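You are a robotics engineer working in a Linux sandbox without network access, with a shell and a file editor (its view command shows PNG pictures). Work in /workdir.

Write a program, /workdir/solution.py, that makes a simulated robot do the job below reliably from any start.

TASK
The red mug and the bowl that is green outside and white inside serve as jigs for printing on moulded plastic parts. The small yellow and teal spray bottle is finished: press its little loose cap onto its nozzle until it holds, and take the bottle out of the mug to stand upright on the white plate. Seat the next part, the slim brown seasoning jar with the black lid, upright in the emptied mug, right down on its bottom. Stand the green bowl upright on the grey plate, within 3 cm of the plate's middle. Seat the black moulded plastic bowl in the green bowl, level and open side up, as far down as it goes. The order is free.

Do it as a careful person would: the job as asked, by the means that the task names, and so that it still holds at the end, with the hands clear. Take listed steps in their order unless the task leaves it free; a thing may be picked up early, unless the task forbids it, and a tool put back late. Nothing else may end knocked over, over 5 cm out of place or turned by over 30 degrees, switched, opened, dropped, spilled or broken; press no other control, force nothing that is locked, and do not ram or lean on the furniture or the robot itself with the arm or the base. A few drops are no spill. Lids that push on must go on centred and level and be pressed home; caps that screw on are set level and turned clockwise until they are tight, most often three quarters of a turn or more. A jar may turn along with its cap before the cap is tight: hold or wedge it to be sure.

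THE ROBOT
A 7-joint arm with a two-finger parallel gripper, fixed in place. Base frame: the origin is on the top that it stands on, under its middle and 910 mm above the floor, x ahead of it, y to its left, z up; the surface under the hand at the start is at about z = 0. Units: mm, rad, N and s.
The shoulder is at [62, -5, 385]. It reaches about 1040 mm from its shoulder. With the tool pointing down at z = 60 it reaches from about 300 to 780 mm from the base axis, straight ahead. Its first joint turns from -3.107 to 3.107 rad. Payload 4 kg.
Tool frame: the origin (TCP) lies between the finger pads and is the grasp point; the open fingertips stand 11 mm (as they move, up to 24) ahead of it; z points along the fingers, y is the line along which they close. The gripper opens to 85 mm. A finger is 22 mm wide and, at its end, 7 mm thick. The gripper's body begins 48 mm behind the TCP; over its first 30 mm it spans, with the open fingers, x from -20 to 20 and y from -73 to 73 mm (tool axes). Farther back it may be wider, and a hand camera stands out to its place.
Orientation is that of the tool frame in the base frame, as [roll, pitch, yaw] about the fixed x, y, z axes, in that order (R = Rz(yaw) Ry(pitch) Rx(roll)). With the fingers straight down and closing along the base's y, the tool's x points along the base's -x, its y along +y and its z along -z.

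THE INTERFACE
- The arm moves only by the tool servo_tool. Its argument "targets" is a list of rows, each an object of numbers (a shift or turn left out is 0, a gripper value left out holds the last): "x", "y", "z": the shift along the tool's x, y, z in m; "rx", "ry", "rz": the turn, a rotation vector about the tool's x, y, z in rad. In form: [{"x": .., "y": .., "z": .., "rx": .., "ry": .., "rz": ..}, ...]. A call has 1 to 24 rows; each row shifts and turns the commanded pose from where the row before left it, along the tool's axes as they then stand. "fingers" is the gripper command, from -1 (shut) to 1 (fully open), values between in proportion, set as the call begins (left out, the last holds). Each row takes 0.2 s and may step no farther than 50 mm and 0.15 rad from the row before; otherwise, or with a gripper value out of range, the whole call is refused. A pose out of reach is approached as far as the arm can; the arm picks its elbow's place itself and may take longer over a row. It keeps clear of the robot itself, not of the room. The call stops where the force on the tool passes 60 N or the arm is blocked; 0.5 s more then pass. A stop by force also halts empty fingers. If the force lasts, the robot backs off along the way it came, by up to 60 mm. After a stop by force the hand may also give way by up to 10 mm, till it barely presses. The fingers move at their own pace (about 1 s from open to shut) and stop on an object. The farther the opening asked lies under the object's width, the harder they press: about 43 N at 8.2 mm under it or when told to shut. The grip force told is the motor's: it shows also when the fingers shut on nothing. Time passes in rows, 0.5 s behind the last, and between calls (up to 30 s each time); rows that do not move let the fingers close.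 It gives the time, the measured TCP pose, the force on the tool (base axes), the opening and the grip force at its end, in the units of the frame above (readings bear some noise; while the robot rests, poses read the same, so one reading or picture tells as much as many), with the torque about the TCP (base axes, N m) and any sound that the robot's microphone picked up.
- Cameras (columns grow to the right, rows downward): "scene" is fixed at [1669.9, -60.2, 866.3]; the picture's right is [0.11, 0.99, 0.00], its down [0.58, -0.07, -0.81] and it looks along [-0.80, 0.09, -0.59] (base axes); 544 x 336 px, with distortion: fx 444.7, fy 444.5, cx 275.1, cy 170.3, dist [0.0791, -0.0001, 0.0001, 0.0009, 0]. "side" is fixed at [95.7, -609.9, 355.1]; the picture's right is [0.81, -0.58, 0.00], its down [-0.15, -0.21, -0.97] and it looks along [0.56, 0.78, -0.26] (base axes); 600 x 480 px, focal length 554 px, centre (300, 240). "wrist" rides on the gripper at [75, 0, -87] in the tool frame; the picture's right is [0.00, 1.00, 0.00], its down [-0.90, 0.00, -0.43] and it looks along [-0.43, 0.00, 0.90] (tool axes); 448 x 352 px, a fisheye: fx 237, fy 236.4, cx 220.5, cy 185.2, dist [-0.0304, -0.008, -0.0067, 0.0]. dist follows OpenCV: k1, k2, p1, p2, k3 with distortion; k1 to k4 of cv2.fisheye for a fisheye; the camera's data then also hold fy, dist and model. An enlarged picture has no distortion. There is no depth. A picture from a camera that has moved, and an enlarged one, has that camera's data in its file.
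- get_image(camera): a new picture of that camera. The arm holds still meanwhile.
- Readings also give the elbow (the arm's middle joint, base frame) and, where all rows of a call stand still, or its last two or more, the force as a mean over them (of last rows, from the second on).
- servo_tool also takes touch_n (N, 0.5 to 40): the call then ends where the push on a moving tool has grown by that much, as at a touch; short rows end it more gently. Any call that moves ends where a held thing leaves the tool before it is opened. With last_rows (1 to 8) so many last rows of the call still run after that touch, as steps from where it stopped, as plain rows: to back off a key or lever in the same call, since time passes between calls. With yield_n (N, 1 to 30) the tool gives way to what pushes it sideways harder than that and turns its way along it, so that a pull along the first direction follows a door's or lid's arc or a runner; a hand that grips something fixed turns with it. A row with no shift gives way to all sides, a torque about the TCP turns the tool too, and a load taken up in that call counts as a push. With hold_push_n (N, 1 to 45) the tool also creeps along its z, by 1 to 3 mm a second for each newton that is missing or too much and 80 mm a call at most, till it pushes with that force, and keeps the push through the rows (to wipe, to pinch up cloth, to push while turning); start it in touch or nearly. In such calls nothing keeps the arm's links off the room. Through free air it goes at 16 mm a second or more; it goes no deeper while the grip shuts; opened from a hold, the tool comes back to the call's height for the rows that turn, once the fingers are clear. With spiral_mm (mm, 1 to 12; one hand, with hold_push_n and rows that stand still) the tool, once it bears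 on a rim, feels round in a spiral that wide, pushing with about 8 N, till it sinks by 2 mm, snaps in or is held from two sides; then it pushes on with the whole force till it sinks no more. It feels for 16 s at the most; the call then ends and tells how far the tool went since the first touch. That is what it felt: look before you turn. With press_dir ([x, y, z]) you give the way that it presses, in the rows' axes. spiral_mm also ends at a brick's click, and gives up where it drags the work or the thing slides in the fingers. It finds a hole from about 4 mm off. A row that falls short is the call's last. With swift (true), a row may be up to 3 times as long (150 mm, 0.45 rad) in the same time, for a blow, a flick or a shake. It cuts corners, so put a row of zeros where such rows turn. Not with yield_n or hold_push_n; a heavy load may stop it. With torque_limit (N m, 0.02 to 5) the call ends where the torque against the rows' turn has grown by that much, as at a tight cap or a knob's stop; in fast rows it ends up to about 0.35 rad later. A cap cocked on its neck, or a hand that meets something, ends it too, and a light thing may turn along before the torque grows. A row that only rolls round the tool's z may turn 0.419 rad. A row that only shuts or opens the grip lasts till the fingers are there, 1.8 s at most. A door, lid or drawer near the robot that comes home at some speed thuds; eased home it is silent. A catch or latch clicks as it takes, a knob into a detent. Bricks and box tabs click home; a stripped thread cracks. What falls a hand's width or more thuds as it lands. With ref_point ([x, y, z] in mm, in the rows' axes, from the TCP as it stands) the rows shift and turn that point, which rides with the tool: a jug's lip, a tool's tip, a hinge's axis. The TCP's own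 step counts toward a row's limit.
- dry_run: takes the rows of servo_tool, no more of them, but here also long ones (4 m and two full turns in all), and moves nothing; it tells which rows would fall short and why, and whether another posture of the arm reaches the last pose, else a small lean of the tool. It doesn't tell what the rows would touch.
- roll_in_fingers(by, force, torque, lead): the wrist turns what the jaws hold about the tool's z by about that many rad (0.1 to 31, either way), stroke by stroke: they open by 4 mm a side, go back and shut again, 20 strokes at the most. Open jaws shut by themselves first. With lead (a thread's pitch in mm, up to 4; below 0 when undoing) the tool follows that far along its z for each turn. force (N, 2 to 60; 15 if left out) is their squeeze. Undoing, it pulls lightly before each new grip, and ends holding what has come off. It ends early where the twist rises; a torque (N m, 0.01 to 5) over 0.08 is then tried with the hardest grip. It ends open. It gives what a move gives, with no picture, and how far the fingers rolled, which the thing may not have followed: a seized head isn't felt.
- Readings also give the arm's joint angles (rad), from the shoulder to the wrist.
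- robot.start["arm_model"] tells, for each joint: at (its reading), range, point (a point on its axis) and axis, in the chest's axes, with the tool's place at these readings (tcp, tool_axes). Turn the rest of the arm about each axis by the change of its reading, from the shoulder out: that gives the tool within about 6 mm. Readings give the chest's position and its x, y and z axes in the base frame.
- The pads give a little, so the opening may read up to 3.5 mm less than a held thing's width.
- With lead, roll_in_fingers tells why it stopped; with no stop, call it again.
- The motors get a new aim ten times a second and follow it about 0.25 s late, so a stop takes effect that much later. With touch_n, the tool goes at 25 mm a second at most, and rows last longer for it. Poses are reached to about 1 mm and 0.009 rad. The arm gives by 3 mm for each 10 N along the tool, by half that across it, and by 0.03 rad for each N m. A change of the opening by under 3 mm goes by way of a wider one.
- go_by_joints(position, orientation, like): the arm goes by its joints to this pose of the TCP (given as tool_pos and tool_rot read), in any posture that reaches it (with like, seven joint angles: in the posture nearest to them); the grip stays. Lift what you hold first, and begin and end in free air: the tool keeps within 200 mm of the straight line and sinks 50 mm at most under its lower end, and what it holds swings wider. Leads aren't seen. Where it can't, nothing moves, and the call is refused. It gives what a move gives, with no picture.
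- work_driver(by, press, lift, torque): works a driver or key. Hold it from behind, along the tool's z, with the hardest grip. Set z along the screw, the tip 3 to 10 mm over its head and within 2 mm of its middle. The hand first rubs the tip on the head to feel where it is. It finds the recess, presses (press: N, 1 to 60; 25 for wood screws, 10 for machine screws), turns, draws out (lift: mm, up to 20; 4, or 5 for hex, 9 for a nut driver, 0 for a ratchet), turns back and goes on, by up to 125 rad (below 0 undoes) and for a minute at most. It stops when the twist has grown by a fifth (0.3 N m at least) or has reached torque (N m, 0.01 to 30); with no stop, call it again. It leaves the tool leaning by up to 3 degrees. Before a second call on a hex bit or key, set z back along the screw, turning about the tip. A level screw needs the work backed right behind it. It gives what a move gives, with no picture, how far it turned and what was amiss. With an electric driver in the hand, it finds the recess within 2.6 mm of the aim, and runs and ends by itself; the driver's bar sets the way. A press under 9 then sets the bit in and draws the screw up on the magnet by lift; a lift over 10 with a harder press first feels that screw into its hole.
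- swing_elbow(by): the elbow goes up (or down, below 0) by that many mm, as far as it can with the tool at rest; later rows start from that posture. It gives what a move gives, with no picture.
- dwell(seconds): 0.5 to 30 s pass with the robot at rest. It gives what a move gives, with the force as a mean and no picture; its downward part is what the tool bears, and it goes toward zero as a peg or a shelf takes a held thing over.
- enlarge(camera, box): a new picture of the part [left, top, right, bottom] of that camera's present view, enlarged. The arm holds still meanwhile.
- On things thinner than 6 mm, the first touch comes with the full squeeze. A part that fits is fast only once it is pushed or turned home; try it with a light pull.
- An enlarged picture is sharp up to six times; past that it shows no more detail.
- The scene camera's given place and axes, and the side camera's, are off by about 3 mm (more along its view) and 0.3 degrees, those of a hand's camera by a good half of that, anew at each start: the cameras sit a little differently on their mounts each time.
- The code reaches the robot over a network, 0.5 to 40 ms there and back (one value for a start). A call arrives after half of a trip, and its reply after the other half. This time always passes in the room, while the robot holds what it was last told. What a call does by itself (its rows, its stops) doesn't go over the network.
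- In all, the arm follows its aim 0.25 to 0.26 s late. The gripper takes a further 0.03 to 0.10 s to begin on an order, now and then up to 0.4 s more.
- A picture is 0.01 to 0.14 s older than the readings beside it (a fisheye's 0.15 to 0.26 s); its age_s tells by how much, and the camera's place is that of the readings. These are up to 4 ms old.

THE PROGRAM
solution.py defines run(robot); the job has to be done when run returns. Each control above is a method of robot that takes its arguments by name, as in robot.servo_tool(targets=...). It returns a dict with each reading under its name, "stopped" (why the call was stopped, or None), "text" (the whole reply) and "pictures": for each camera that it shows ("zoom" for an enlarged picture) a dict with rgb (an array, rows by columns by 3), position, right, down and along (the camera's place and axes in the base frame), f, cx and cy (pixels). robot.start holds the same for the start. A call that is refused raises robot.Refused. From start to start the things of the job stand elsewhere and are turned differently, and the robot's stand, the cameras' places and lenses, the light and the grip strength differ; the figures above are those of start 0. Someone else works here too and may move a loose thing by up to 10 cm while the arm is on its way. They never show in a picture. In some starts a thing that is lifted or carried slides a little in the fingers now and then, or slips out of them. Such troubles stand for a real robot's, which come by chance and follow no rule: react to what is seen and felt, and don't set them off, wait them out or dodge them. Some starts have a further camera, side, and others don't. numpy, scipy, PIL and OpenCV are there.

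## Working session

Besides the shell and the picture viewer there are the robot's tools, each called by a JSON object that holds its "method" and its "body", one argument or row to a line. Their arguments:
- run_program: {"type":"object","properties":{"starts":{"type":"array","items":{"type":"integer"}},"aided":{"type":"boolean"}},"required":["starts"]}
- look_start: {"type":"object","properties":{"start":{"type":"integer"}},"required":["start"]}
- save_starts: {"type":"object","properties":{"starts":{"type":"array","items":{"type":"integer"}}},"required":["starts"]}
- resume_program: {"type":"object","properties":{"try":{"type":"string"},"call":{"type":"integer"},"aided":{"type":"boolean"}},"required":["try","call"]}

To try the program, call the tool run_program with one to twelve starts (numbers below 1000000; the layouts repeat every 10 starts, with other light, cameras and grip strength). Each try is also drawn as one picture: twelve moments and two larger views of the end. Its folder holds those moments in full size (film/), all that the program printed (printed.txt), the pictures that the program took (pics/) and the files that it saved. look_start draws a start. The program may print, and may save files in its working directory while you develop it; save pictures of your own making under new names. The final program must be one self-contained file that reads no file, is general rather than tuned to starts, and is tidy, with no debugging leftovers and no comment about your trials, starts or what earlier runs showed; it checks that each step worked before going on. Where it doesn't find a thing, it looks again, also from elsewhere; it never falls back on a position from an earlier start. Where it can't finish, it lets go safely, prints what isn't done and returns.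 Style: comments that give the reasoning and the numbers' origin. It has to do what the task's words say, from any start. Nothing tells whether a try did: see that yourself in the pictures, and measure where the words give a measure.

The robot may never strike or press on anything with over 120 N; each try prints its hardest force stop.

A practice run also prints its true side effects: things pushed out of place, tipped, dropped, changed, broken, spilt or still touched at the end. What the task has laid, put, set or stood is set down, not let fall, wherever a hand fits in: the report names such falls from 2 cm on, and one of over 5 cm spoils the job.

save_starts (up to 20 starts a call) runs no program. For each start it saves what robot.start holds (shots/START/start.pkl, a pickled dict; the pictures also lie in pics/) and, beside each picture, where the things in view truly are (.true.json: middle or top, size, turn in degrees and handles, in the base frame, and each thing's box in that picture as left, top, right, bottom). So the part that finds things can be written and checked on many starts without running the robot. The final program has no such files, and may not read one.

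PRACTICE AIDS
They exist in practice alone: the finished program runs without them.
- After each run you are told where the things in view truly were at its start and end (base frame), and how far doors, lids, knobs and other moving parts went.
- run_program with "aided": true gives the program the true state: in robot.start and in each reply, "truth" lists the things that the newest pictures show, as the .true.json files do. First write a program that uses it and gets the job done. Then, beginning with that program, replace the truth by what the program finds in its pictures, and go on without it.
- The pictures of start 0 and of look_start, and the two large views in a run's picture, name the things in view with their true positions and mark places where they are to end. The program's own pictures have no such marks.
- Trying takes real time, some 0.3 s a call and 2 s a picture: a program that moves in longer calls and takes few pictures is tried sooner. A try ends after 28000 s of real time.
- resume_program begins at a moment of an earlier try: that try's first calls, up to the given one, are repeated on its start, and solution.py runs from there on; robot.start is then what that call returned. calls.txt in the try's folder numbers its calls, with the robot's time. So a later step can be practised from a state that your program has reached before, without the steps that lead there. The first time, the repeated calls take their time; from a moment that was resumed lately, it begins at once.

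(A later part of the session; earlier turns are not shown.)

```bash
cd /workdir && sed -n 255,585p dev/job.py
```

```text
def apart(a, b):
    """The level distance between two bodies' middles."""
    return np.linalg.norm((a.middle - b.middle)[:2])


def clash(a, b):
    """Whether two things cannot both be at these places, because one would stand inside the other."""
    if apart(a, b) > max(a.shape.radius, b.shape.radius) or a.foot[2] > b.top[2] or b.foot[2] > a.top[2]:
        return False
    if {a.kind, b.kind} == {"black bowl", "green bowl"}:
        # The one fills the other: even when it lies askew, their middles are less than 20 mm apart.
        return apart(a, b) > 20
    return a.kind not in SEATS.get(b.kind, ()) and b.kind not in SEATS.get(a.kind, ())


def along_sight(body, eye, rise):
    """The shift that raises the body by that much and leaves it at its place in the picture."""
    sight = body.middle - eye
    return sight * rise / sight[2]


class Job:
    def __init__(self, robot):
        self.arm, self.troubles = Arm(robot), (Trouble, robot.Refused)
        self.things = {}  # what stands about, by kind
        self.homes = {}  # each thing as it was first found
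        self.tries = Counter()  # by step
        self.held = None  # the body in the fingers, in tool axes
        self.origin = None  # the tool's pose where that was gripped
        self.swing = 0.  # the camera's best bearing for the present grip
        self.seated = set()  # what has been set down with care; what merely fell into place is seated anew
        self.bottle = "bottle"
        self.tare = 0.  # what the empty hand seems to bear
        self.room = COMPASS @ SHOULDER + 200.  # the robot's own surroundings, to begin with

    # -- Knowing where things are --

    def hold(self, body):
        self.held = body.moved(-self.arm.place).moved(rotation=self.arm.axes.T)

    def carried(self):
        return self.held.moved(self.arm.place, self.arm.axes)

    def others(self, kind):
        standing = [body for body in self.things.values() if body.kind != kind]
        return standing + ([self.carried()] if self.held else [])

    def holder_of(self, body):
        """The thing that this body stands in or on, if any."""
        holders = (self.things.get(kind) for kind in SEATS.get(body.kind, ()))
        return next((holder for holder in holders if holder and apart(body, holder) < .5 * holder.shape.radius), None)

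    def seat(self, kind, holder):
        """The thing as it would stand in the middle of its holder."""
        return Body(kind, self.things[holder].foot + SEATS[kind][holder] * UP)

    def rested(self, body):
        """The body upright on what lies under it; one picture tells its height poorly."""
        holder = self.holder_of(body)
        level = self.seat(body.kind, holder.kind).foot[2] if holder else 0.
        return Body(body.kind, np.append(body.middle[:2], level))

    def measure(self, old, views):
        """Fits a body at rest to the pictures."""
        body = fit(views, self.rested(old), self.others(old.kind), FLAT, reach=7.)
        if old.tilt < LEVEL:
            return self.or_askew(body, [body], views)
        # Where the picture shows too little to measure the tilt anew, the known one may still hold.
        best = self.or_askew(body, [old], views)
        kept = fit(views, old, self.others(old.kind), FLAT, reach=7.)
        return kept if kept.score > best.score + .05 else best

    def or_askew(self, upright, guesses, views):
        """The upright body, unless it is a bowl and a tilted one near a guess matches clearly better.
        About half of that must be in sight: a scrap of outline can be matched with any tilt."""
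        best, others = upright, self.others(upright.kind)
        for guess in guesses if "bowl" in upright.kind else ():
            body = fit(views, guess, others, FLAT + [3 * UP], [(.1, 0, 0), (0, .1, 0)], guess.top, 10.)
            # Where the black bowl is wedged in the other, a third of its outline is black on black.
            least = .5 if body.kind == "black bowl" and self.holder_of(body) else SURE
            if (body.tilt > LEVEL and body.score > max(least, upright.score + .05, best.score)
                    and max(judge(view, body, others)[1] for view in views) > .45):
                best = body
        return best

    def search(self, kind, views, middle, reach):
        """The best match for the thing within reach of the middle, on the table or in a holder.

        From some heights an empty holder's rim passes for the thing, and may score up to 0.15 more.
        So holders out of reach are left out, and a sound find on the table is given that much.
        """
        regions, seats, least = [(0., middle, reach)], [], SHAPES[kind].least
        for holder in set(SEATS.get(kind, ())) & set(self.things):
            if np.linalg.norm(self.things[holder].foot[:2] - middle[:2]) < reach:
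                seats.append(self.seat(kind, holder))
                regions.append((seats[-1].foot[2], seats[-1].foot, .5 * SHAPES[holder].radius))
        spotted = []
        for view in views:
            for level, *region in [] if view.enlarged else regions:
                spotted += [body for body in spot(view, kind, level, *region, 5)
                            if abs(self.rested(body).foot[2] - level) < 2
                            and not any(clash(body, other) for other in self.things.values() if other.kind != kind)
                            and all(apart(body, old) > 5 for old in spotted)]
        found = [fit(views, body, self.others(kind), FLAT) for body in spotted]
        found.sort(key=lambda body: -body.score - .15 * (body.score > least and not self.holder_of(body)))
        best = found[0] if found else Body(kind, np.append(middle[:2], 0.))
        if best.score < SURE:
            # A bowl that leans on a plate's rim tilts by some 0.4 rad, one wedged in the other by twice that.
            leans = [(body, .4 * way) for body in found[:3] + seats for way in COMPASS[::6]]
            leans += [(seat, .75 * way) for seat in seats for way in COMPASS[::3]]
            best = self.or_askew(best, [body.moved(10 * UP, turn(lean), body.top) for body, lean in leans], views)
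        return best if best.score > least or best.tilt > LEVEL else None

    def recognise(self, kind, views):
        """The thing measured anew, where it was last seen or where it has been moved to, or None."""
        body = self.measure(self.things[kind], views)
        if body.score < SURE:
            better = self.search(kind, views, body.foot, STRAYED)
            if better and better.score > body.score + .1:
                return better
        return body if body.score > STILL_THERE else None

    def survey(self, kinds):
        """Finds the things from high up. What is not found is sought from other places too."""
        views = []
        for outlooks in OUTLOOKS:
            for place, bearing, lean in outlooks:
                self.travel(np.array(place, float), pointing_down(bearing, lean))
                views += self.arm.look()
            missing = []
            for kind in kinds:
                body = kind in self.things and self.recognise(kind, views) or self.search(kind, views, *WORKSPACE)
                if body:
                    self.things[kind] = body
                    self.homes.setdefault(kind, body)
                else:
                    missing.append(kind)
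            # A holder that shows too little of itself is vouched for by what is found seated in it.
            holders = [self.holder_of(self.things[kind]) for kind in kinds if kind not in missing]
            kinds = [kind for kind in missing if not any(holder and holder.kind == kind for holder in holders)]
            if not kinds:
                return
        for kind in kinds:
            body = kind in self.things and not self.held and self.recognise(kind, self.look_at(self.things[kind]))
            if body:
                self.things[kind] = body
            else:
                self.things.pop(kind, None)

    def look_at(self, body):
        """Pictures from right above a body, where the fingers do not hide it. Far out, the hand
        stays short of it and leans."""
        bearing = bearing_of(body.foot - SHOULDER)
        lean = np.interp(np.linalg.norm(body.foot[:2]), (500, 850), (0., .35))
        self.travel(np.append(body.foot[:2], 270.) - 300 * lean * heading(bearing), pointing_down(bearing, lean))
        return self.arm.look(body)

    def still_at(self, kind, views, within):
        """Measures a thing anew and tells whether it stands as was thought, within that many mm.
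        If the pictures do not show it, the hand goes to look for it from elsewhere."""
        old, body = self.things[kind], self.recognise(kind, views)
        if body:
            self.things[kind] = body
            return apart(body, old) < within and angle_between(body.axis, old.axis) < 3 * LEVEL
        self.survey([kind])
        if kind not in self.things:
            raise Trouble("the %s is nowhere to be seen" % kind)
        return False

    def notice_changes(self, views, busy):
        """Follows up the other things in plain sight, so that the ways keep clear of them."""
        for kind, old in list(self.things.items()):
            if kind != busy and judge(views[0], old, self.others(kind))[1] > .7:
                body = self.recognise(kind, views[:1])
                if body and apart(body, old) > 10:
                    self.things[kind] = body

    def measure_held(self, views):
        """Measures how the thing sits in the fingers. It may have slid along the pads or turned a
        little; each mm of a supposed slide must be paid for with a better match."""
        x, y, z = self.arm.axes.T
        grip, known = GRIPS[self.held.kind], self.carried()
        turns, pads = [grip.play[0] * x, grip.play[1] * y], self.arm.place + grip.ahead * z

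        def slide(body):
            return body.at(grip.height) - known.at(grip.height)

        fits = [fit(views, known.moved(shift), [], [4 * x, y, 4 * z], turns, pads)
                for shift in (0 * x, 7 * x, -7 * x, 7 * z, -7 * z)]
        body = max(fits, key=lambda body: body.score - .004 * np.linalg.norm(slide(body)))
        if not grip.radius and abs(slide(body) @ z) < 2:
            # Depth from size is good to 2 mm only, and its error would pass into the sideways place.
            body = fit(views, body.moved(-(slide(body) @ z) * z), [], [4 * x, y], turns, pads)
        if body.kind == "black bowl" and angle_between(body.axis, known.axis) < LEVEL:
            # Unless it has clearly turned, the pads keep this thin wall truer than a picture can tell.
            body = fit(views, known.moved(body.top - known.top), [], [4 * x, y, 4 * z])
        if body.score < STILL_THERE:
            if body.kind == "capped bottle" and GRIPS["cap"].fits(self.arm.opening) and not self.bears_bottle():
                # Sliding off its collar, the bottle has left the cap behind. That goes back to its own place.
                self.bottle, home = "bottle", self.homes["cap"]
                self.hold(Body("cap", self.arm.place + fingertip(self.arm.opening) * z, -z))
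                self.origin = self.upright_at(home.foot, self.plan_setting(home))
                raise Trouble("the bottle has fallen off its cap")
            raise Trouble("the %s has slipped too far in the fingers" % body.kind)
        self.hold(body)

    def bears_bottle(self):
        """Whether the bottle, which weighs 2 N, hangs on the hand."""
        return self.arm.borne() - self.tare > 1.

    def true_up_camera(self):
        """The gripped cap stands on the table, midway between the pads. How far the pictures put it
        from there tells how far the hand camera is off its told place, in depth and sideways."""
        arm = self.arm
        views, body = arm.look(self.carried()), self.carried()
        level, across, error = body.foot[2], arm.axes[:, 1], np.zeros(3)
        for _ in range(3):
            seen = fit(views, body, [], 4 * np.eye(3))
            step = along_sight(seen, views[0].eye, level - seen.foot[2])
            step += ((arm.place - seen.foot - step) @ across) * across
            body, error = seen.moved(step), error + step
            for view in views:
                view.eye = view.eye + step
        # The camera is told to be off by about 2 mm; four times that is a false match.
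        if seen.score > STILL_THERE and np.linalg.norm(error) < 8:
            arm.mount_error += error @ arm.axes
            self.hold(body)

    # -- Moving --

    def clear_height(self, place, axes):
        """The least height of the TCP at which the hand and its load pass over that spot."""
        point = np.append(place[:2], 0.)
        middles, radii = hand_balls(point, axes, self.arm.opening)
        lows, height = middles[:, 2] - radii - 15, CRUISE
        if self.held:
            # A load may slide by 10 mm, and a wide one may sag by 0.2 rad.
            load = self.held.moved(point, axes)
            ends = np.array([load.foot, load.top])
            middles, radii = np.vstack([middles, ends]), np.append(radii, [load.shape.radius] * 2)
            lows = np.append(lows, ends[:, 2] - load.shape.radius * (np.sin(load.tilt) + .2) - 20)
            height = 10 - lows.min()
        for body in self.things.values():
            near = np.linalg.norm((middles - body.foot)[:, :2], axis=1) < radii + body.shape.girths.max() + 20
            if near.any():
                height = max(height, body.top[2] - lows[near].min())
        return height

    def rise(self, place, axes):
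        """Goes up to the height that passes over all things on the way to the pose, and gives it."""
        arm = self.arm
        height = max(self.clear_height(*pose) for pose in arm.way(place, axes))
        top = reachable(arm.place, height, arm.axes)
        if arm.place[2] < top[2] - 3:
            arm.move(top)
        return height

    def travel(self, place, axes):
        """Goes up, across and down to the pose."""
        arm = self.arm
        top = reachable(place, max(self.rise(place, axes), place[2]), axes)
        # Far out the hand owes its reach to its lean, and has to draw in to swing round.
        lack = -min(spare_reach(*pose) for pose in arm.way(top, axes))
        if lack > 2:
            inward = 1.5 * lack * heading(bearing_of(SHOULDER - place))
            for stop in ((arm.place + inward, arm.axes), (top + inward, axes), (top, axes)):
                top = reachable(stop[0], max(self.rise(*stop), stop[0][2]), stop[1])
                arm.move(top, stop[1])
        else:
            arm.move(top, axes)
        if place[2] < top[2] - 3:
            arm.move(place, axes)

    def widen_room(self):
        """Cupboards hang over the back of the worktop and clutter stands there. The wrist keeps
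        within the hull of the robot and the places where the things of the job have stood."""
        for body in self.things.values():
            self.room = np.maximum(self.room, COMPASS @ body.foot + body.shape.radius)

    def obstacles(self, body):
        """The things that the hand must keep clear of while it works at this body."""
        holder = self.holder_of(body)
        return [other for other in self.things.values() if other.kind != body.kind and other is not holder]

    # -- Taking hold --

    def best_grip(self, body, side, pitch, shunned=None):
        """The cheapest radial direction for a grip of that style on the body, with its cost."""
        grip, obstacles = GRIPS[body.kind], self.obstacles(body)
        swing = -side * np.pi / 2 if grip.radius else 0.
        costs = np.array([awkwardness(*grip.pose(body, out, side, pitch), grip.opening, obstacles, self.room, swing)
                          for out in COMPASS])
        if body.tilt > LEVEL:
            # Where a bowl lies askew, its rim is free on the high side.
            costs += 25 * (1 + COMPASS @ body.axis / np.sin(body.tilt))
        if shunned is not None:
            costs += 60 * abs(COMPASS @ shunned)
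        return costs.min(), COMPASS[costs.argmin()]

    def plan_grip(self, body, goal, shunned):
        """The grip that is easiest both where the body stands and at its goal."""
        self.widen_room()
        options = []
        for side in (-1, 1) if GRIPS[body.kind].radius else (1,):
            # A pitch about the pads gains reach. Past 0.6 rad the load hides much of its holder, so
            # that is kept for a bowl that lies askew and takes up some of the pitch itself.
            for pitch in (0., .2, -.2, .4, -.4, .6, -.6) + (.8, 1.) * int(body.tilt > LEVEL):
                here, out = self.best_grip(body, side, pitch, shunned)
                there = self.best_grip(goal, side, pitch)[0]
                if max(here, there) < 100:
                    options.append((here + there + 40 * abs(pitch), (out, side, pitch)))
        if not options:
            raise Trouble("the hand cannot get at the %s" % body.kind)
        return min(options, key=lambda option: option[0])[1]

    def approach(self, kind, style):
        """Brings the open fingers round the thing, with a look from high up, from close by and at
        the end. Gives False, with the hand clear, if the thing has been moved meanwhile."""
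        arm, grip = self.arm, GRIPS[kind]
        place, axes = grip.pose(self.things[kind], *style)
        hover = place - STAND_OFF * axes[:, 2]
        self.travel(np.append(hover[:2], max(hover[2], CRUISE)), axes)
        arm.fingers(grip.opening)
        views = arm.look()
        self.notice_changes(views, kind)
        if not self.still_at(kind, views, 20):
            return False
        # The close look is taken with the fingertips 15 mm short of the thing's top.
        back = (SHAPES[kind].height - grip.height + fingertip(grip.opening) - grip.ahead + 15) * axes[:, 2]
```

```bash
cd /workdir && cat dev/vision.py
```

```text
"""Caps the spray bottle, stands it on the white plate, and sets up the two printing jigs.

All things of the job are bodies of revolution. They are found and measured by laying their
outlines onto the edges in the hand camera's pictures: from high up at first, from close by before
each grip, and in the fingers before each setting down, because a thing may have been moved or may
have slid. Heights are felt, not assumed. After any trouble, and at the end, the hand is emptied,
the whole table is looked over again, and whatever is not in its place is done anew.

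Lengths are in mm, angles in rad and forces in N, in the base frame unless a comment says otherwise.
"""

from collections import Counter

import cv2
import numpy as np
from scipy.spatial.transform import Rotation

UP = np.array([0., 0., 1.])


def unit(v):
    return v / np.linalg.norm(v)


def heading(angle):
    return np.array([np.cos(angle), np.sin(angle), 0.])


def turn(vector):
    return Rotation.from_rotvec(vector).as_matrix()


def angle_between(a, b):
    return np.arccos(np.clip(a @ b, -1., 1.))


# ---------------------------------------------------------------------------
# The things of the job
# ---------------------------------------------------------------------------

class Shape:
    """A thing of the job as a body of revolution; all figures in mm.

    profile: (radius, height) corners of the outer wall from the foot up.
    lines:   (radius, height) of circles that show as edges inside the outline.
    paint:   (colour, radius, height, share): at least that share of the circle has that colour.
             A hollow's colour is read on circles just above the rim, where the body cannot hide them.
    mark:    (radius, height) of the circle by which the thing is first spotted from above.
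    least:   the score that a find must reach: higher for plain round things, which have look-alikes
             in a kitchen, lower for those that are partly clear or as dark as the table.
    handle:  (radius, height) of the room that a handle may take up, whichever way it points.
    """

    def __init__(self, profile, lines, paint, mark, least, handle=(0, 0)):
        self.profile = np.array(profile, float)
        self.lines, self.paint, self.mark, self.least = lines, paint, mark, least
        self.radius, self.height = self.profile.max(axis=0)
        # Cross sections 6 mm apart stand in for the solid, for lines of sight and for clearances.
        self.heights = np.union1d(self.profile[:, 1], np.arange(0, self.height, 6.))
        self.radii = np.interp(self.heights, self.profile[:, 1], self.profile[:, 0])
        self.girths = np.maximum(self.radii, handle[0] * (self.heights < handle[1]))


# The profiles are measured from enlarged pictures of the parts.
BOTTLE_WALL = [(23, 0), (23, 108.5), (21.4, 115), (15.4, 124.9), (15.5, 125), (15.3, 140.3), (14, 142.4)]
BOTTLE_PAINT = [("yellow", 22, 113, .45), ("yellow", 19, 120, .5), ("pale", 13, 143, .7)]
SHAPES = {
    "cap": Shape([(12, 0), (12.1, 31), (11, 32)], [],
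                 [("pale", 4, 32, .9), ("pale", 8.5, 32, .7), ("pale", 12, 16, .55)], (12, 31), .72),
    "bottle": Shape(BOTTLE_WALL + [(8, 143), (8.1, 152)], [(15.5, 125)], BOTTLE_PAINT, (15.5, 135), .42),
    "capped bottle": Shape(BOTTLE_WALL + [(12, 143.5), (12.1, 174), (11, 175)], [(15.5, 125)],
                           BOTTLE_PAINT[:2] + [("pale", 7, 175, .8)], (15.5, 135), .42),
    "jar": Shape([(26.5, 0), (28.5, 6), (28.3, 129.5), (24, 133)], [(28.4, 67.5), (28.4, 102.5)],
                 [("dark", 10, 134, .6), ("dark", 22, 133, .7), ("dark", 28.5, 116, .7)], (28.5, 129), .42),
    "mug": Shape([(37, 0), (38.6, 4.5), (39.1, 93.6), (38.2, 95.3)], [(36.7, 95.2)],
                 [("red", 39, 80, .55), ("red", 39, 45, .6)], (38, 95), .45, handle=(77, 85)),
    "green bowl": Shape([(33, 0), (35, 8), (52.5, 21), (65, 35), (70.7, 47.5), (74.8, 65.3), (74.4, 67)],
                        [(73.7, 67)], [("pale", 20, 67, .9), ("pale", 65, 67, .9), ("green", 70.7, 47, .35)],
                        (74, 67), .62),
    "black bowl": Shape([(55, 0), (56.5, 3.5), (70, 51), (82.7, 53.4), (81, 58.3)], [],
                        [("black", 45, 59, .6), ("black", 65, 59, .6)], (82, 56), .62),
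    "white plate": Shape([(60, 0), (110.1, 23.7), (109.8, 24.6)], [],
                         [("white", 80, 25, .8), ("white", 100, 25, .8)], (110, 24), .62),
    "grey plate": Shape([(60, 0), (100, 18.1), (99, 20.3)], [],
                        [("grey", 70, 21, .7), ("grey", 90, 21, .7)], (100, 19), .62),
}


class Body:
    """A shape at a place: the middle of its foot and the direction of its axis."""

    def __init__(self, kind, foot, axis=UP):
        self.kind, self.shape = kind, SHAPES[kind]
        self.foot, self.axis = np.array(foot, float), unit(np.array(axis, float))
        self.score = 0.

    @property
    def tilt(self):
        return angle_between(self.axis, UP)

    @property
    def middle(self):
        return self.at(self.shape.height / 2)

    @property
    def top(self):
        return self.at(self.shape.height)

    def at(self, height):
        return self.foot + height * self.axis

    def moved(self, shift=(0., 0., 0.), rotation=np.eye(3), about=(0., 0., 0.)):
        about = np.asarray(about)
        return Body(self.kind, about + rotation @ (self.foot - about) + shift, rotation @ self.axis)

    def facing(self, eye):
        """Radial axes toward and across the eye, and the eye's radius and height."""
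        height = (eye - self.foot) @ self.axis
        out = eye - self.at(height) + np.array([1e-4, 2e-4, 3e-4])
        toward = unit(out - (out @ self.axis) * self.axis)
        return toward, np.cross(self.axis, toward), np.linalg.norm(out), height

    def circle(self, radius, height, eye, count):
        """Points of a circle, its tangents there and the cosines of their bearings from the eye."""
        toward, across = self.facing(eye)[:2]
        angle = (np.arange(count)[:, None] + .5) * 2 * np.pi / count
        cos, sin = np.cos(angle), np.sin(angle)
        return self.at(height) + radius * (cos * toward + sin * across), cos * across - sin * toward, cos[:, 0]

    def outline(self, eye):
        """Points and tangents of the edges that the eye would see, were nothing in the way."""
        toward, across, distance, level = self.facing(eye)
        wall = self.shape.profile
        sides = np.diff(np.vstack([(0, 0), wall, (0, wall[-1, 1])]), axis=0)
        spacing = max(1.5, self.shape.radius / 15)
        points, tangents = [], []
        for i, (radius, height) in enumerate(wall):
            # A corner is on the outline where just one of its two faces is turned to the eye.
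            ring, along, cos = self.circle(radius, height, eye, int(2 * np.pi * radius / spacing))
            front = [dz * (distance * cos - radius) - dr * (level - height) > 0 for dr, dz in sides[i:i + 2]]
            points.append(ring[front[0] != front[1]])
            tangents.append(along[front[0] != front[1]])
        for (r0, z0), (r1, z1) in zip(wall[:-1], wall[1:]):
            # A cone's outline is the pair of its straight lines that the line of sight grazes.
            cos = (r0 + (r1 - r0) * (level - z0) / (z1 - z0)) / distance
            count = int(np.hypot(r1 - r0, z1 - z0) * distance / np.hypot(distance, level - z0) / spacing)
            if abs(cos) < 1 and count:
                for sign in (-1, 1):
                    out = cos * toward + sign * np.sqrt(1 - cos * cos) * across
                    low, high = self.at(z0) + r0 * out, self.at(z1) + r1 * out
                    points.append(low + (np.arange(count)[:, None] + .5) / count * (high - low))
                    tangents.append(np.tile(unit(high - low), (count, 1)))
        for radius, height in self.shape.lines:
            ring, along, _ = self.circle(radius, height, eye, int(2 * np.pi * radius / spacing))
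            points.append(ring)
            tangents.append(along)
        return np.vstack(points), np.vstack(tangents)

    def hides(self, points, eye, margin):
        """Which points this body, grown by the margin, hides from the eye."""
        toward, across, distance, level = self.facing(eye)
        x, y, z = ((points - self.foot) @ np.column_stack([toward, across, self.axis])).T[:, :, None]
        part = (self.shape.heights - z) / (level - z + 1e-6)
        inside = np.hypot(x + part * (distance - x), y * (1 - part)) < self.shape.radii + margin
        return (inside & (part > 1e-3) & (part < 1)).any(axis=1)

    def distances(self, points):
        """How far each point is from this body, a handle included."""
        along = (points - self.foot) @ self.axis
        out = np.linalg.norm(points - self.foot - along[:, None] * self.axis, axis=1)
        return np.hypot(np.maximum(out[:, None] - self.shape.girths, 0),
                        along[:, None] - self.shape.heights).min(axis=1)


# ---------------------------------------------------------------------------
# Pictures
# ---------------------------------------------------------------------------

def fingertip(opening):
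    """How far the fingertips stand ahead of the TCP: 11 mm when open, 24 mm when shut."""
    return 24. - 13. * (opening / 85.) ** 2.4


class View:
    """A picture with its camera, and the hand as it stood (place, axes, opening) if it is in it."""

    def __init__(self, picture, hand=None, whole=None, mount_error=0.):
        self.camera, self.hand, self.enlarged = picture, hand, whole is not None
        self.eye = np.asarray(picture["position"], float) + mount_error
        self.axes = np.column_stack([picture["right"], picture["down"], picture["along"]])
        rgb = picture["rgb"].astype(np.float32) / 255
        # The light's cast is taken from the pale, unclipped pixels of the whole picture: the
        # worktop and the plates. An enlarged picture may hold none of them.
        if whole is None:
            pixels = rgb.reshape(-1, 3)
            top = pixels.max(axis=1)
            pale = pixels[(top > .35) & (top < .95) & (pixels.min(axis=1) > .75 * top)]
            cast = np.median(pale / pale.mean(axis=1, keepdims=True), axis=0) if len(pale) > 200 else np.ones(3)
            self.cast = cast.astype(np.float32)
        else:
            self.cast = whole.cast
        self.lab = cv2.cvtColor(np.clip(rgb / self.cast, 0, 1), cv2.COLOR_RGB2Lab)
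        self.tensors, self.colours = {}, {}

    def project(self, points):
        x, y, z = np.moveaxis((points - self.eye) @ self.axes, -1, 0)
        k = self.camera.get("dist")
        if self.camera.get("model") == "fisheye":
            radius = np.hypot(x, y) + 1e-9
            angle = np.arctan2(radius, z)
            scale = angle * np.polyval([k[3], k[2], k[1], k[0], 1], angle ** 2) / radius
        else:
            scale = 1 / np.maximum(z, 1.)
            if k is not None:
                scale = scale * np.polyval([k[4], k[1], k[0], 1], (x * x + y * y) * scale ** 2)
        f = self.camera["f"]
        return np.stack([self.camera["cx"] + f * x * scale,
                         self.camera["cy"] + self.camera.get("fy", f) * y * scale], axis=-1)

    def pixels_per_mm(self, point):
        return self.camera["f"] / np.linalg.norm(point - self.eye)

    def sees(self, points, others=()):
        """Which points lie in the picture, and behind neither the hand nor other things."""
        rays = points - self.eye
        pixels = self.project(points)
        seen = ((pixels > 3) & (pixels < np.array(self.lab.shape[1::-1]) - 4)).all(axis=1)
        # The fisheye goes black 60 degrees off its axis.
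        seen &= rays @ self.axes[:, 2] > .52 * np.linalg.norm(rays, axis=1)
        if self.hand is not None:
            place, axes, opening = self.hand
            eye, rays = (self.eye - place) @ axes, rays @ axes + 1e-6
            tip, half = fingertip(opening), opening / 2
            boxes = [((-20, -45, -110), (20, 45, -53))]
            for side in (-1, 1):
                boxes += [((-13, side * (half - 1), tip - 40), (13, side * (half + 14), tip + 2)),
                          ((-20, side * .7 * half, -95), (20, side * 78, tip - 38))]
            for corners in boxes:
                crossings = (np.array(corners)[:, None] - eye) / rays
                enter, leave = crossings.min(axis=0).max(axis=1), crossings.max(axis=0).min(axis=1)
                seen &= ~((enter < leave) & (enter < 1) & (leave > 0))
        for other in others:
            seen &= ~other.hides(points, self.eye, 2.)
        return seen

    @staticmethod
    def sample(image, pixels):
        grid = pixels.astype(np.float32)
        if grid.ndim == 2:
            return cv2.remap(image, grid[None], None, cv2.INTER_LINEAR)[0]
        return cv2.remap(image, grid, None, cv2.INTER_LINEAR)

    def tensor(self, blur):
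        """The products (xx, xy, yy) of the colour gradient, scaled to read as a step in Lab."""
        if blur not in self.tensors:
            self.tensors[blur] = gradient_products(self.lab, blur)
        return self.tensors[blur]

    def colour(self, name):
        """A picture that is 1 where the colour is met. The limits lie well between the things'
        own Lab values and those of the brown table and the other things round them."""
        if name not in self.colours:
            light, a, b = cv2.split(cv2.GaussianBlur(self.lab, (0, 0), .6))
            chroma = np.hypot(a, b)
            self.colours[name] = {
                "white": lambda: (light > 52) & (chroma < 16),
                "pale": lambda: (light > 14) & (chroma < 16) & (a < 2.5 + .04 * light),
                "grey": lambda: (light > 14) & (abs(a) < 4) & (b < 3),
                "dark": lambda: (light < 45) & (chroma < 11),
                "black": lambda: (light < 20) & (chroma < 8),
                "red": lambda: (a > 20) & (a > .8 * b) & (b > 8),
                "yellow": lambda: (b > 17) & (abs(a) < .4 * b) & (light > 30),
                "green": lambda: (a < -7) & (b > -2),
            }[name]().astype(np.float32)
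        return self.colours[name]


def gradient_products(lab, blur):
    # Colour counts 1.5-fold: the jar's lid and the table are about equally dark.
    smooth = cv2.GaussianBlur(lab, (0, 0), blur) * np.float32([1, 1.5, 1.5]) * (2.5 * blur)
    dx = cv2.Sobel(smooth, cv2.CV_32F, 1, 0, scale=1 / 8)
    dy = cv2.Sobel(smooth, cv2.CV_32F, 0, 1, scale=1 / 8)
    return np.dstack([(dx * dx).sum(axis=2), (dx * dy).sum(axis=2), (dy * dy).sum(axis=2)])


# ---------------------------------------------------------------------------
# Finding and measuring things
# ---------------------------------------------------------------------------

FAINT = 3.5  # a Lab step of this size counts as half an edge; grain stays under it
FLAT = [(10., 0., 0.), (0., 10., 0.)]  # the ways in which a standing thing may be off


def visible_outline(view, body, others):
    """The outline's visible points, their pixels and normals there, and the visible share."""
    points, tangents = body.outline(view.eye)
    own = ~body.hides(points, view.eye, -.7)
    seen = own & view.sees(points, others)
    points, tangents = points[seen], tangents[seen]
    pixels = view.project(points)
    along = view.project(points + .2 * tangents) - pixels
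    normals = along[:, ::-1] * (1, -1) / (np.linalg.norm(along, axis=1, keepdims=True) + 1e-9)
    return points, pixels, normals, seen.sum() / max(own.sum(), 1)


def edge_profiles(view, pixels, normals, offsets, blur):
    """Along each normal: the step across the outline, and how cleanly it runs with it (to 1)."""
    products = view.sample(view.tensor(blur), pixels[:, None] + offsets[None, :, None] * normals[:, None])
    xx, xy, yy = np.moveaxis(products, -1, 0)
    nx, ny = normals[:, :1], normals[:, 1:]
    across = np.maximum(xx * nx * nx + 2 * xy * nx * ny + yy * ny * ny, 0)
    return np.sqrt(across), (across - 3 * (xx + yy - across)) / (xx + yy + FAINT ** 2)


def paint_score(view, body, others):
    """1 where all visible painted circles have their colour; each miss takes its share off."""
    score = 1.
    for colour, radius, height, share in body.shape.paint:
        ring = body.circle(radius, height, view.eye, 40)[0]
        ring = ring[view.sees(ring, others) & ~body.hides(ring, view.eye, -.7)]
        if len(ring) >= 6:
            score *= .3 + .7 * min(1., view.sample(view.colour(colour), view.project(ring)).mean() / share)
    return score


def judge(view, body, others, blur=1.):
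    """How well the picture bears the body out (0 to 1), and how much of it is in sight."""
    _, pixels, normals, share = visible_outline(view, body, others)
    if len(pixels) < 8:
        return 0., 0.
    play = max(.8, .5 * view.pixels_per_mm(body.at(body.shape.mark[1])))
    clean = edge_profiles(view, pixels, normals, np.linspace(-play, play, 5), blur)[1]
    return np.clip(clean.max(axis=1), 0, 1).mean() * paint_score(view, body, others), share


def fit(views, body, others, shifts, turns=(), about=None, reach=4.):
    """Moves the body till its outline lies on the pictures' edges.

    shifts and turns (rotation vectors about the point) are the ways in which it may move, each
    as long as the likely error. Edges are sought within reach (mm), then ever nearer.
    """
    about = body.foot if about is None else about
    shifts, turns = np.reshape(shifts, (-1, 3)), np.reshape(turns, (-1, 3))
    first, amounts = body, np.zeros(len(shifts) + len(turns))
    for window in np.geomspace(reach, min(reach, 1.), 6):
        rows, misses, weights = [], [], []
        for view in views:
            points, pixels, normals, _ = visible_outline(view, body, others)
            if len(points) < 8:
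                continue
            scale = view.pixels_per_mm(points.mean(axis=0))
            span = max(2., window * scale)
            offsets = np.arange(-span - 1, span + 1.1, .5)
            step, clean = edge_profiles(view, pixels, normals, offsets, 2. if span > 12 else 1.)
            peak = (step >= np.roll(step, 1, axis=1)) & (step > np.roll(step, -1, axis=1))
            merit = peak * np.clip(clean, 0, 1) * step ** .6 * np.exp(-(offsets / span) ** 2)
            i, j = np.arange(len(points)), merit[:, 1:-1].argmax(axis=1) + 1
            before, top, after = step[i, j - 1], step[i, j], step[i, j + 1]
            vertex = np.clip(.5 * (before - after) / (before - 2 * top + after - 1e-9), -.5, .5)
            motions = [np.broadcast_to(s, points.shape) for s in shifts] + [np.cross(t, points - about) for t in turns]
            rows.append(np.column_stack([((view.project(points + .01 * m) - pixels) * normals).sum(axis=1) / .01
                                         for m in motions]) / span)
            misses.append((offsets[j] + .5 * vertex) / span)
            weights.append(np.clip(clean[i, j], 0, 1) * (merit[i, j] > 0))
        if not rows:
            break
        rows, misses, weights = np.vstack(rows), np.concatenate(misses), np.concatenate(weights)
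        change = np.zeros_like(amounts)
        for cut in (1., .5, .3, .3):
            # Points that caught a foreign edge lose their say (Cauchy weights).
            say = 10 * weights / (1 + ((misses - rows @ change) / cut) ** 2) ** 2
            change = np.linalg.solve(rows.T @ (say[:, None] * rows) + np.eye(len(change)),
                                     rows.T @ (say * misses) - amounts)
        amounts = amounts + change
        body = first.moved(amounts[:len(shifts)] @ shifts, turn(amounts[len(shifts):] @ turns), about)
    body.score = verdict(views, body, others)
    return body


def verdict(views, body, others):
    """The score over several pictures, each by how much of the body it shows."""
    scores, shares = np.array([judge(view, body, others) for view in views]).T
    weights = shares ** 2
    return float(scores @ weights / max(weights.sum(), .12))


def spot(view, kind, level, middle, reach, count):
    """Likely places of an upright thing with its foot at that level.

    The picture is laid flat on the plane of the thing's mark, where that is a circle of known
    size. Places score by the edges that run along this circle, and by the thing's colours.
    """
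    shape = SHAPES[kind]
    radius, height = shape.mark
    cell = 1.5 if radius < 30 else 2.5
    ticks = np.arange(-reach - shape.radius, reach + shape.radius, cell)
    x, y = np.meshgrid(middle[0] + ticks, middle[1] + ticks)

    def plane(z):
        return np.dstack([x, y, np.full_like(x, level + z)])

    def band(r):
        u, v = np.meshgrid(*[np.arange(-int(r / cell) - 3, int(r / cell) + 4)] * 2)
        weight = np.exp(-(np.hypot(u, v) - r / cell) ** 2)
        return (weight / weight.sum()).astype(np.float32), np.arctan2(v, u).astype(np.float32)

    coarse = plane(height)[::3, ::3]
    seen = view.sees(coarse.reshape(-1, 3)).reshape(coarse.shape[:2]).astype(np.float32)
    seen = cv2.resize(seen, x.shape)
    flat = view.sample(view.lab, view.project(plane(height)))
    xx, xy, yy = cv2.split(gradient_products(flat, 1.))
    norm = seen / (xx + yy + FAINT ** 2)
    weight, bearing = band(radius)
    score = (cv2.filter2D((xx - yy) * norm, -1, weight * np.cos(2 * bearing))
             + cv2.filter2D(2 * xy * norm, -1, weight * np.sin(2 * bearing)))
    score /= np.maximum(cv2.filter2D(seen, -1, weight), .6)
    for colour, r, z, share in shape.paint[:2]:
        weight = band(r)[0]
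        painted = view.sample(view.colour(colour), view.project(plane(z)))
        met = (cv2.filter2D(painted * seen, -1, weight) + .05) / (cv2.filter2D(seen, -1, weight) + .05)
        score *= .3 + .7 * np.minimum(met / share, 1)
    score[np.hypot(x - middle[0], y - middle[1]) > reach] = 0
    peaks = np.argwhere((score == cv2.dilate(score, np.ones((7, 7)))) & (score > .06))
    peaks = peaks[np.argsort(-score[tuple(peaks.T)])[:count]]
    return [Body(kind, (x[i, j], y[i, j], level)) for i, j in peaks]
```

```bash
cd /workdir && cat dev/debug.py dev/rec.py dev/n3.py dev/lg.sh dev/fin.py dev/ends.py; ls runs | tail -50; df -h /workdir; nproc
```

```text
# ---- development harness (not part of the final program) ----
import builtins, pickle, time, traceback, functools
np.set_printoptions(precision=1, suppress=True, linewidth=220)
_TN = {'cap': 'lid', 'bottle': 'throat spray bottle', 'capped bottle': 'throat spray bottle', 'jar': 'seasoning jar', 'mug': 'mug', 'green bowl': 'cereal bowl', 'black bowl': 'black plastic bowl', 'white plate': 'small serving plate', 'grey plate': 'side plate'}
_T = {}; _D = [0]; _N = [0]; _J = [None]; _REC = []
def _log(*x):
    with open(globals().get('_LOG', 'log.txt'), 'a') as f: builtins.print('%3d ' % _N[0] + '  ' * _D[0] + ' '.join(str(i) for i in x), file=f)
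def _true(kind):
    t = _T.get(_TN[kind])
    if not t: return None
    c = np.array(t['centre'], float); y = np.radians(t['yaw'])
    if kind == 'mug': c -= 18.5 * heading(y)
    return c, t['size'][2] / 2, t['tilt']
def _desc(b):
    if not isinstance(b, Body): return repr(np.round(b, 2) if isinstance(b, (float, np.ndarray)) else b)
    s = '<%s %s tilt %.1f sc %.2f' % (b.kind, b.foot, np.degrees(b.tilt), b.score); t = _true(b.kind)
    if t: s += ' ERR %s ttilt %s' % (b.at(t[1]) - t[0], t[2])
    return s + '>'
class _Robot:
    def __init__(s, r): s.r = r; s.start = r.start; s.Refused = r.Refused; s.take('start', {}, r.start)
    def take(s, name, kw, rep):
        _REC.append((name, kw, {k: ({c: {a: b for a, b in p.items() if a != 'rgb'} for c, p in v.items()} if k == 'pictures' else v) for k, v in rep.items()}))
        t = rep.get('truth')
        if t is not None:
            for x in (t.get('things', t) if isinstance(t, dict) else t):
                if x['name'] == 'lid' and x['centre'][1] > 480: continue
                o = _T.get(x['name']); j = _J[0]; h = j and j.held and _TN[j.held.kind]
                if o and x['name'] in _TN.values() and x['name'] != h and 'flip' not in x['name'] and not (x['name'] == 'lid' and h == _TN['bottle']) and np.linalg.norm(np.subtract(o['centre'], x['centre'])) > 3.5:
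                    _log('!!! MOVED', x['name'], o['centre'], x['centre'], x.get('tilt'))
                _T[x['name']] = x
                if h == x['name'] and 'tool_pos' in rep:
                    ih = (np.array(x['centre']) - rep['tool_pos']) @ Rotation.from_euler('xyz', rep['tool_rot']).as_matrix(); old = _T.get('ih')
                    if old and old[0] is j.origin and np.linalg.norm(old[1] - ih) > 3.4: _log('!!! SLID', h, old[1], '->', ih, 'tilt', x['tilt'], 'at', x['centre'])
                    _T['ih'] = (j.origin, ih)
    def __getattr__(s, name):
        def call(**kw):
            rep = getattr(s.r, name)(**kw); _N[0] += 1; s.take(name, kw, rep)
            if name == 'servo_tool' or name == 'dwell' and kw['seconds'] > .6:
                heard = [l for l in rep['text'].split('\n') if l.startswith('heard')]
                _log('.', name[:5], len(kw.get('targets', [])), {k: np.round(v, 2).tolist() for k, v in kw.items() if k != 'targets'} or '', np.array(rep['tool_pos']), 'F', rep['ft_force'], 'T', rep['torque'], 'w', rep['gripper_width'], (rep['stopped'] or '')[:60], heard or '')
            return rep
        return call
def _wrap(cls, name, after=None):
    fn = getattr(cls, name)
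    @functools.wraps(fn)
    def w(self, *a, **k):
        args = [_desc(x) for x in a if not (isinstance(x, list) and x and isinstance(x[0], View)) and not (isinstance(x, np.ndarray) and x.ndim == 2) and not isinstance(x, (Grip, tuple))]
        if after is None: _log(name, *args)
        _D[0] += 1
        try: r = fn(self, *a, **k)
        except Exception as e:
            _D[0] -= 1; _log(name, 'RAISES', repr(e)); raise
        _D[0] -= 1
        if after is not None: _log(name, *args, '->', after(self, r, *a))
        elif r is not None: _log(name, '->', _desc(r))
        return r
    setattr(cls, name, w)
for _n in ('survey', 'approach', 'pick', 'bring_over', 'set_down', 'transfer', 'feel_onto_nozzle', 'cap_bottle', 'take_stock', 'put_back', 'inspect', 'set_aside'):
    if hasattr(Job, _n): _wrap(Job, _n)
for _n in ('recognise', 'search', 'measure'):
    if hasattr(Job, _n): _wrap(Job, _n, lambda s, r, *a: _desc(r))
_hold = Job.hold
def _h(s, b): s.hs = b.score; _hold(s, b)
Job.hold = _h
_wrap(Job, 'measure_held', lambda s, r, *a: '%s hs %.2f inhand %s axis %s' % (_desc(s.carried()), s.hs, s.held.foot, np.degrees(s.held.axis[:2])))
_wrap(Job, 'true_up_camera', lambda s, r, *a: '%s mount %s inhand %s' % (_desc(s.carried()), s.arm.mount_error, s.held.foot))
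_wrap(Job, 'plan_grip', lambda s, r, *a: str(r))
def print(*x): _log('PRINT', *x); builtins.print(*x)
def run(robot):
    _T.clear(); _REC.clear(); _N[0] = 0; _D[0] = 0; t = time.process_time()
    job = _J[0] = Job(_Robot(robot))
    try: job.run()
    except Exception: _log(traceback.format_exc()); builtins.print('EXC', traceback.format_exc()[-300:])
    _log('END cpu %.0f' % (time.process_time() - t), [(k, _true(k)) for k in _TN if _true(k)])
    if '_LOG' not in globals(): pickle.dump(_REC, open('rec.pkl', 'wb'))
from prog import *
import pickle,glob,os,sys
from mont import mont
np.set_printoptions(precision=1,suppress=True,linewidth=200)
TN={'cap':'lid','bottle':'throat spray bottle','capped bottle':'throat spray bottle','jar':'seasoning jar','mug':'mug','green bowl':'cereal bowl','black bowl':'black plastic bowl','white plate':'small serving plate','grey plate':'side plate'}
class Rec:
    def __init__(s,d):
        s.d=d if '/' in d else glob.glob('/workdir/runs/*'+d)[-1]; s.r=pickle.load(open(s.d+'/rec.pkl','rb'))
    def hand(s,n):
        while 'tool_pos' not in s.r[n][2]: n-=1
        r=s.r[n][2]; return np.array(r['tool_pos']),Rotation.from_euler('xyz',r['tool_rot']).as_matrix(),r['gripper_width']
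    def pic(s,n):
        (c,p),=s.r[n][2]['pictures'].items(); p=dict(p); p['rgb']=cv2.imread(sorted(f for f in glob.glob(s.d+'/pics/*.png') if '/000_' not in f)[s.pics().index(n)])[...,::-1].copy(); return p
    def view(s,n):
        return View(s.pic(n),s.hand(n),s.view(n-1) if s.r[n][0]=='enlarge' else None)
    def pics(s): return [n for n,r in enumerate(s.r) if r[0] in('get_image','enlarge')]
    def truth(s,n):
        T={}
        for r in s.r[:n+1]:
            t=r[2].get('truth') or []
            for x in (t.get('things',t) if isinstance(t,dict) else t):
                if not(x['name']=='lid' and x['centre'][1]>480): T[x['name']]=x
        return T
    def true(s,n,k):
        t=s.truth(n)[TN[k]]; c=np.array(t['centre'],float)-UP*t['size'][2]/2
        if k=='mug': c-=18.5*heading(np.radians(t['yaw']))
        b=Body(k,c); b.ttilt=t['tilt']; return b
def draw(v,bodies,others=(),s=2,gamma=.7,crop=True):
    im=cv2.resize((255*(v.camera['rgb'][...,::-1]/255)**gamma).astype(np.uint8),None,fx=s,fy=s,interpolation=cv2.INTER_CUBIC); P=[]
    for b,c in zip(bodies,[(255,0,255),(0,255,0),(0,128,255),(255,128,0)]*3):
        for p in visible_outline(v,b,[o for o in others if o.kind!=b.kind])[1]:
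            cv2.circle(im,tuple(np.round(((p+.5)*s-.5)*8).astype(int)),10,c,-1,cv2.LINE_AA,3); P.append(p*s)
    if crop and P:
        x0,y0=np.maximum(np.min(P,0).astype(int)-50,0); x1,y1=np.max(P,0).astype(int)+50; im=im[y0:y1,x0:x1]
    return im
import sys,json,numpy as np,glob,os
sys.path.insert(0,'dev')
import prog as P
from PIL import Image
np.set_printoptions(precision=1,suppress=True)
def load(d,k):
    c=json.load(open(f'{d}/pics/{k}.json')); c['rgb']=np.array(Image.open(f'{d}/pics/{k}.png').convert('RGB')); return c
def hand(c,op):
    r,dn,al=(np.array(c[k]) for k in('right','down','along'))
    y=r; z=P.unit(-.4327*dn*1+.9016*al); x=np.cross(y,z)
    A=np.column_stack([x,y,z]); return np.array(c['position'])-A@P.EYE,A,op
if __name__=='__main__':
    d='runs/047_start252'
    c=load(d,'065_wrist'); h=hand(c,58); v=P.View(c,h)
    b=P.fit([v],P.Body('capped bottle',(730,-20,7)),[],P.FLAT); print('before',h[0],b.foot,b.score)
    c=load(d,'071_wrist'); h=hand(c,30.5); v=P.View(c,h); z=P.View(load(d,'072_zoom'),h,v)
    x,y,zz=h[1].T
    for dz in (153,157,160,164):
        b=P.fit([v,z],P.Body('capped bottle',h[0]+dz*zz),[],[4*x,y,4*zz],[.01*x,.04*y],h[0]+19*zz)
        print(dz,(b.foot-h[0])@h[1],np.degrees(b.tilt),b.score)
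    c=load(d,'077_wrist'); h=hand(c,24); v=P.View(c,h); x,y,zz=h[1].T
    for dz in (28,33,38):
        b=P.fit([v],P.Body('cap',h[0]+dz*zz),[],[4*x,y,4*zz]); print('cap',h[0],(b.foot-h[0])@h[1],b.score)
#!/bin/sh
# lg.sh RUN FROM TO : compact log
awk -v a=$2 -v b=$3 '$1>=a && $1<=b' /workdir/runs/*$1/log.txt | grep -v "  measure <" | sed 's/stopped in row/ROW/; s/: the force on the tool changed by as much *a* */ touch/; s/np.float64//g; s/  */ /g; s/ T \[[^]]*\]//' | cut -c1-${4:-170}
import sys,glob,re,pickle,numpy as np
sys.path.insert(0,'/workdir/dev')
from rec import *
for d in sorted(glob.glob('/workdir/runs/%s*'%sys.argv[1])):
    T=Rec(d).truth(10**6); c=lambda k:np.array(T[TN[k]]['centre']); t=lambda k:T[TN[k]]['tilt']
    mug=c('mug')-18.5*heading(np.radians(T['mug']['yaw']))
    f=lambda k,b:'%s d%.0f z%.0f t%d'%(k[:5],np.linalg.norm((c(k)-b)[:2]),c(k)[2],t(k))
    print(d[-11:],f('cap',c('bottle')),'|',f('bottle',c('white plate')),'|',f('jar',mug),'|',f('green bowl',c('grey plate')),'|',f('black bowl',c('green bowl')))
import sys,glob,cv2,numpy as np
ims=[]
for d in sorted(glob.glob('/workdir/runs/%s_*'%sys.argv[1])):
    f=sorted(glob.glob(d+'/film/*.png')); f=[x for x in f if 'wrist' not in x and 'end' not in x][-1]
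    im=cv2.imread(f); h,w=im.shape[:2]; im=cv2.resize(im,(512,int(512*h/w)),interpolation=cv2.INTER_AREA); im=cv2.resize(im,(512,316))
    cv2.putText(im,d[-3:],(440,25),0,.8,(0,255,255),2); ims.append(im)
while len(ims)%3: ims.append(np.zeros_like(ims[0]))
cv2.imwrite('/workdir/dev/sheet.png',np.vstack([np.hstack(ims[i:i+3]) for i in range(0,len(ims),3)]))
040_start230
040_start231
040_start232
040_start233
040_start234
040_start235
040_start236
040_start237
040_start238
040_start239
041_start240
041_start241
041_start242
041_start243
041_start244
041_start245
041_start246
041_start247
041_start248
041_start249
042_start247
043_start247
044_start247
045_start247
046_start190
046_start192
046_start194
046_start197
047_start250
047_start251
047_start252
047_start253
047_start254
047_start255
047_start256
047_start257
047_start258
047_start259
048_start252
049_start252
050_start103
050_start114
050_start116
050_start118
050_start119
050_start127
050_start160
050_start163
050_start252
050_start255
Filesystem      Size  Used Avail Use% Mounted on
/dev/vda        252G  6.9G   75G   9% /
2
```

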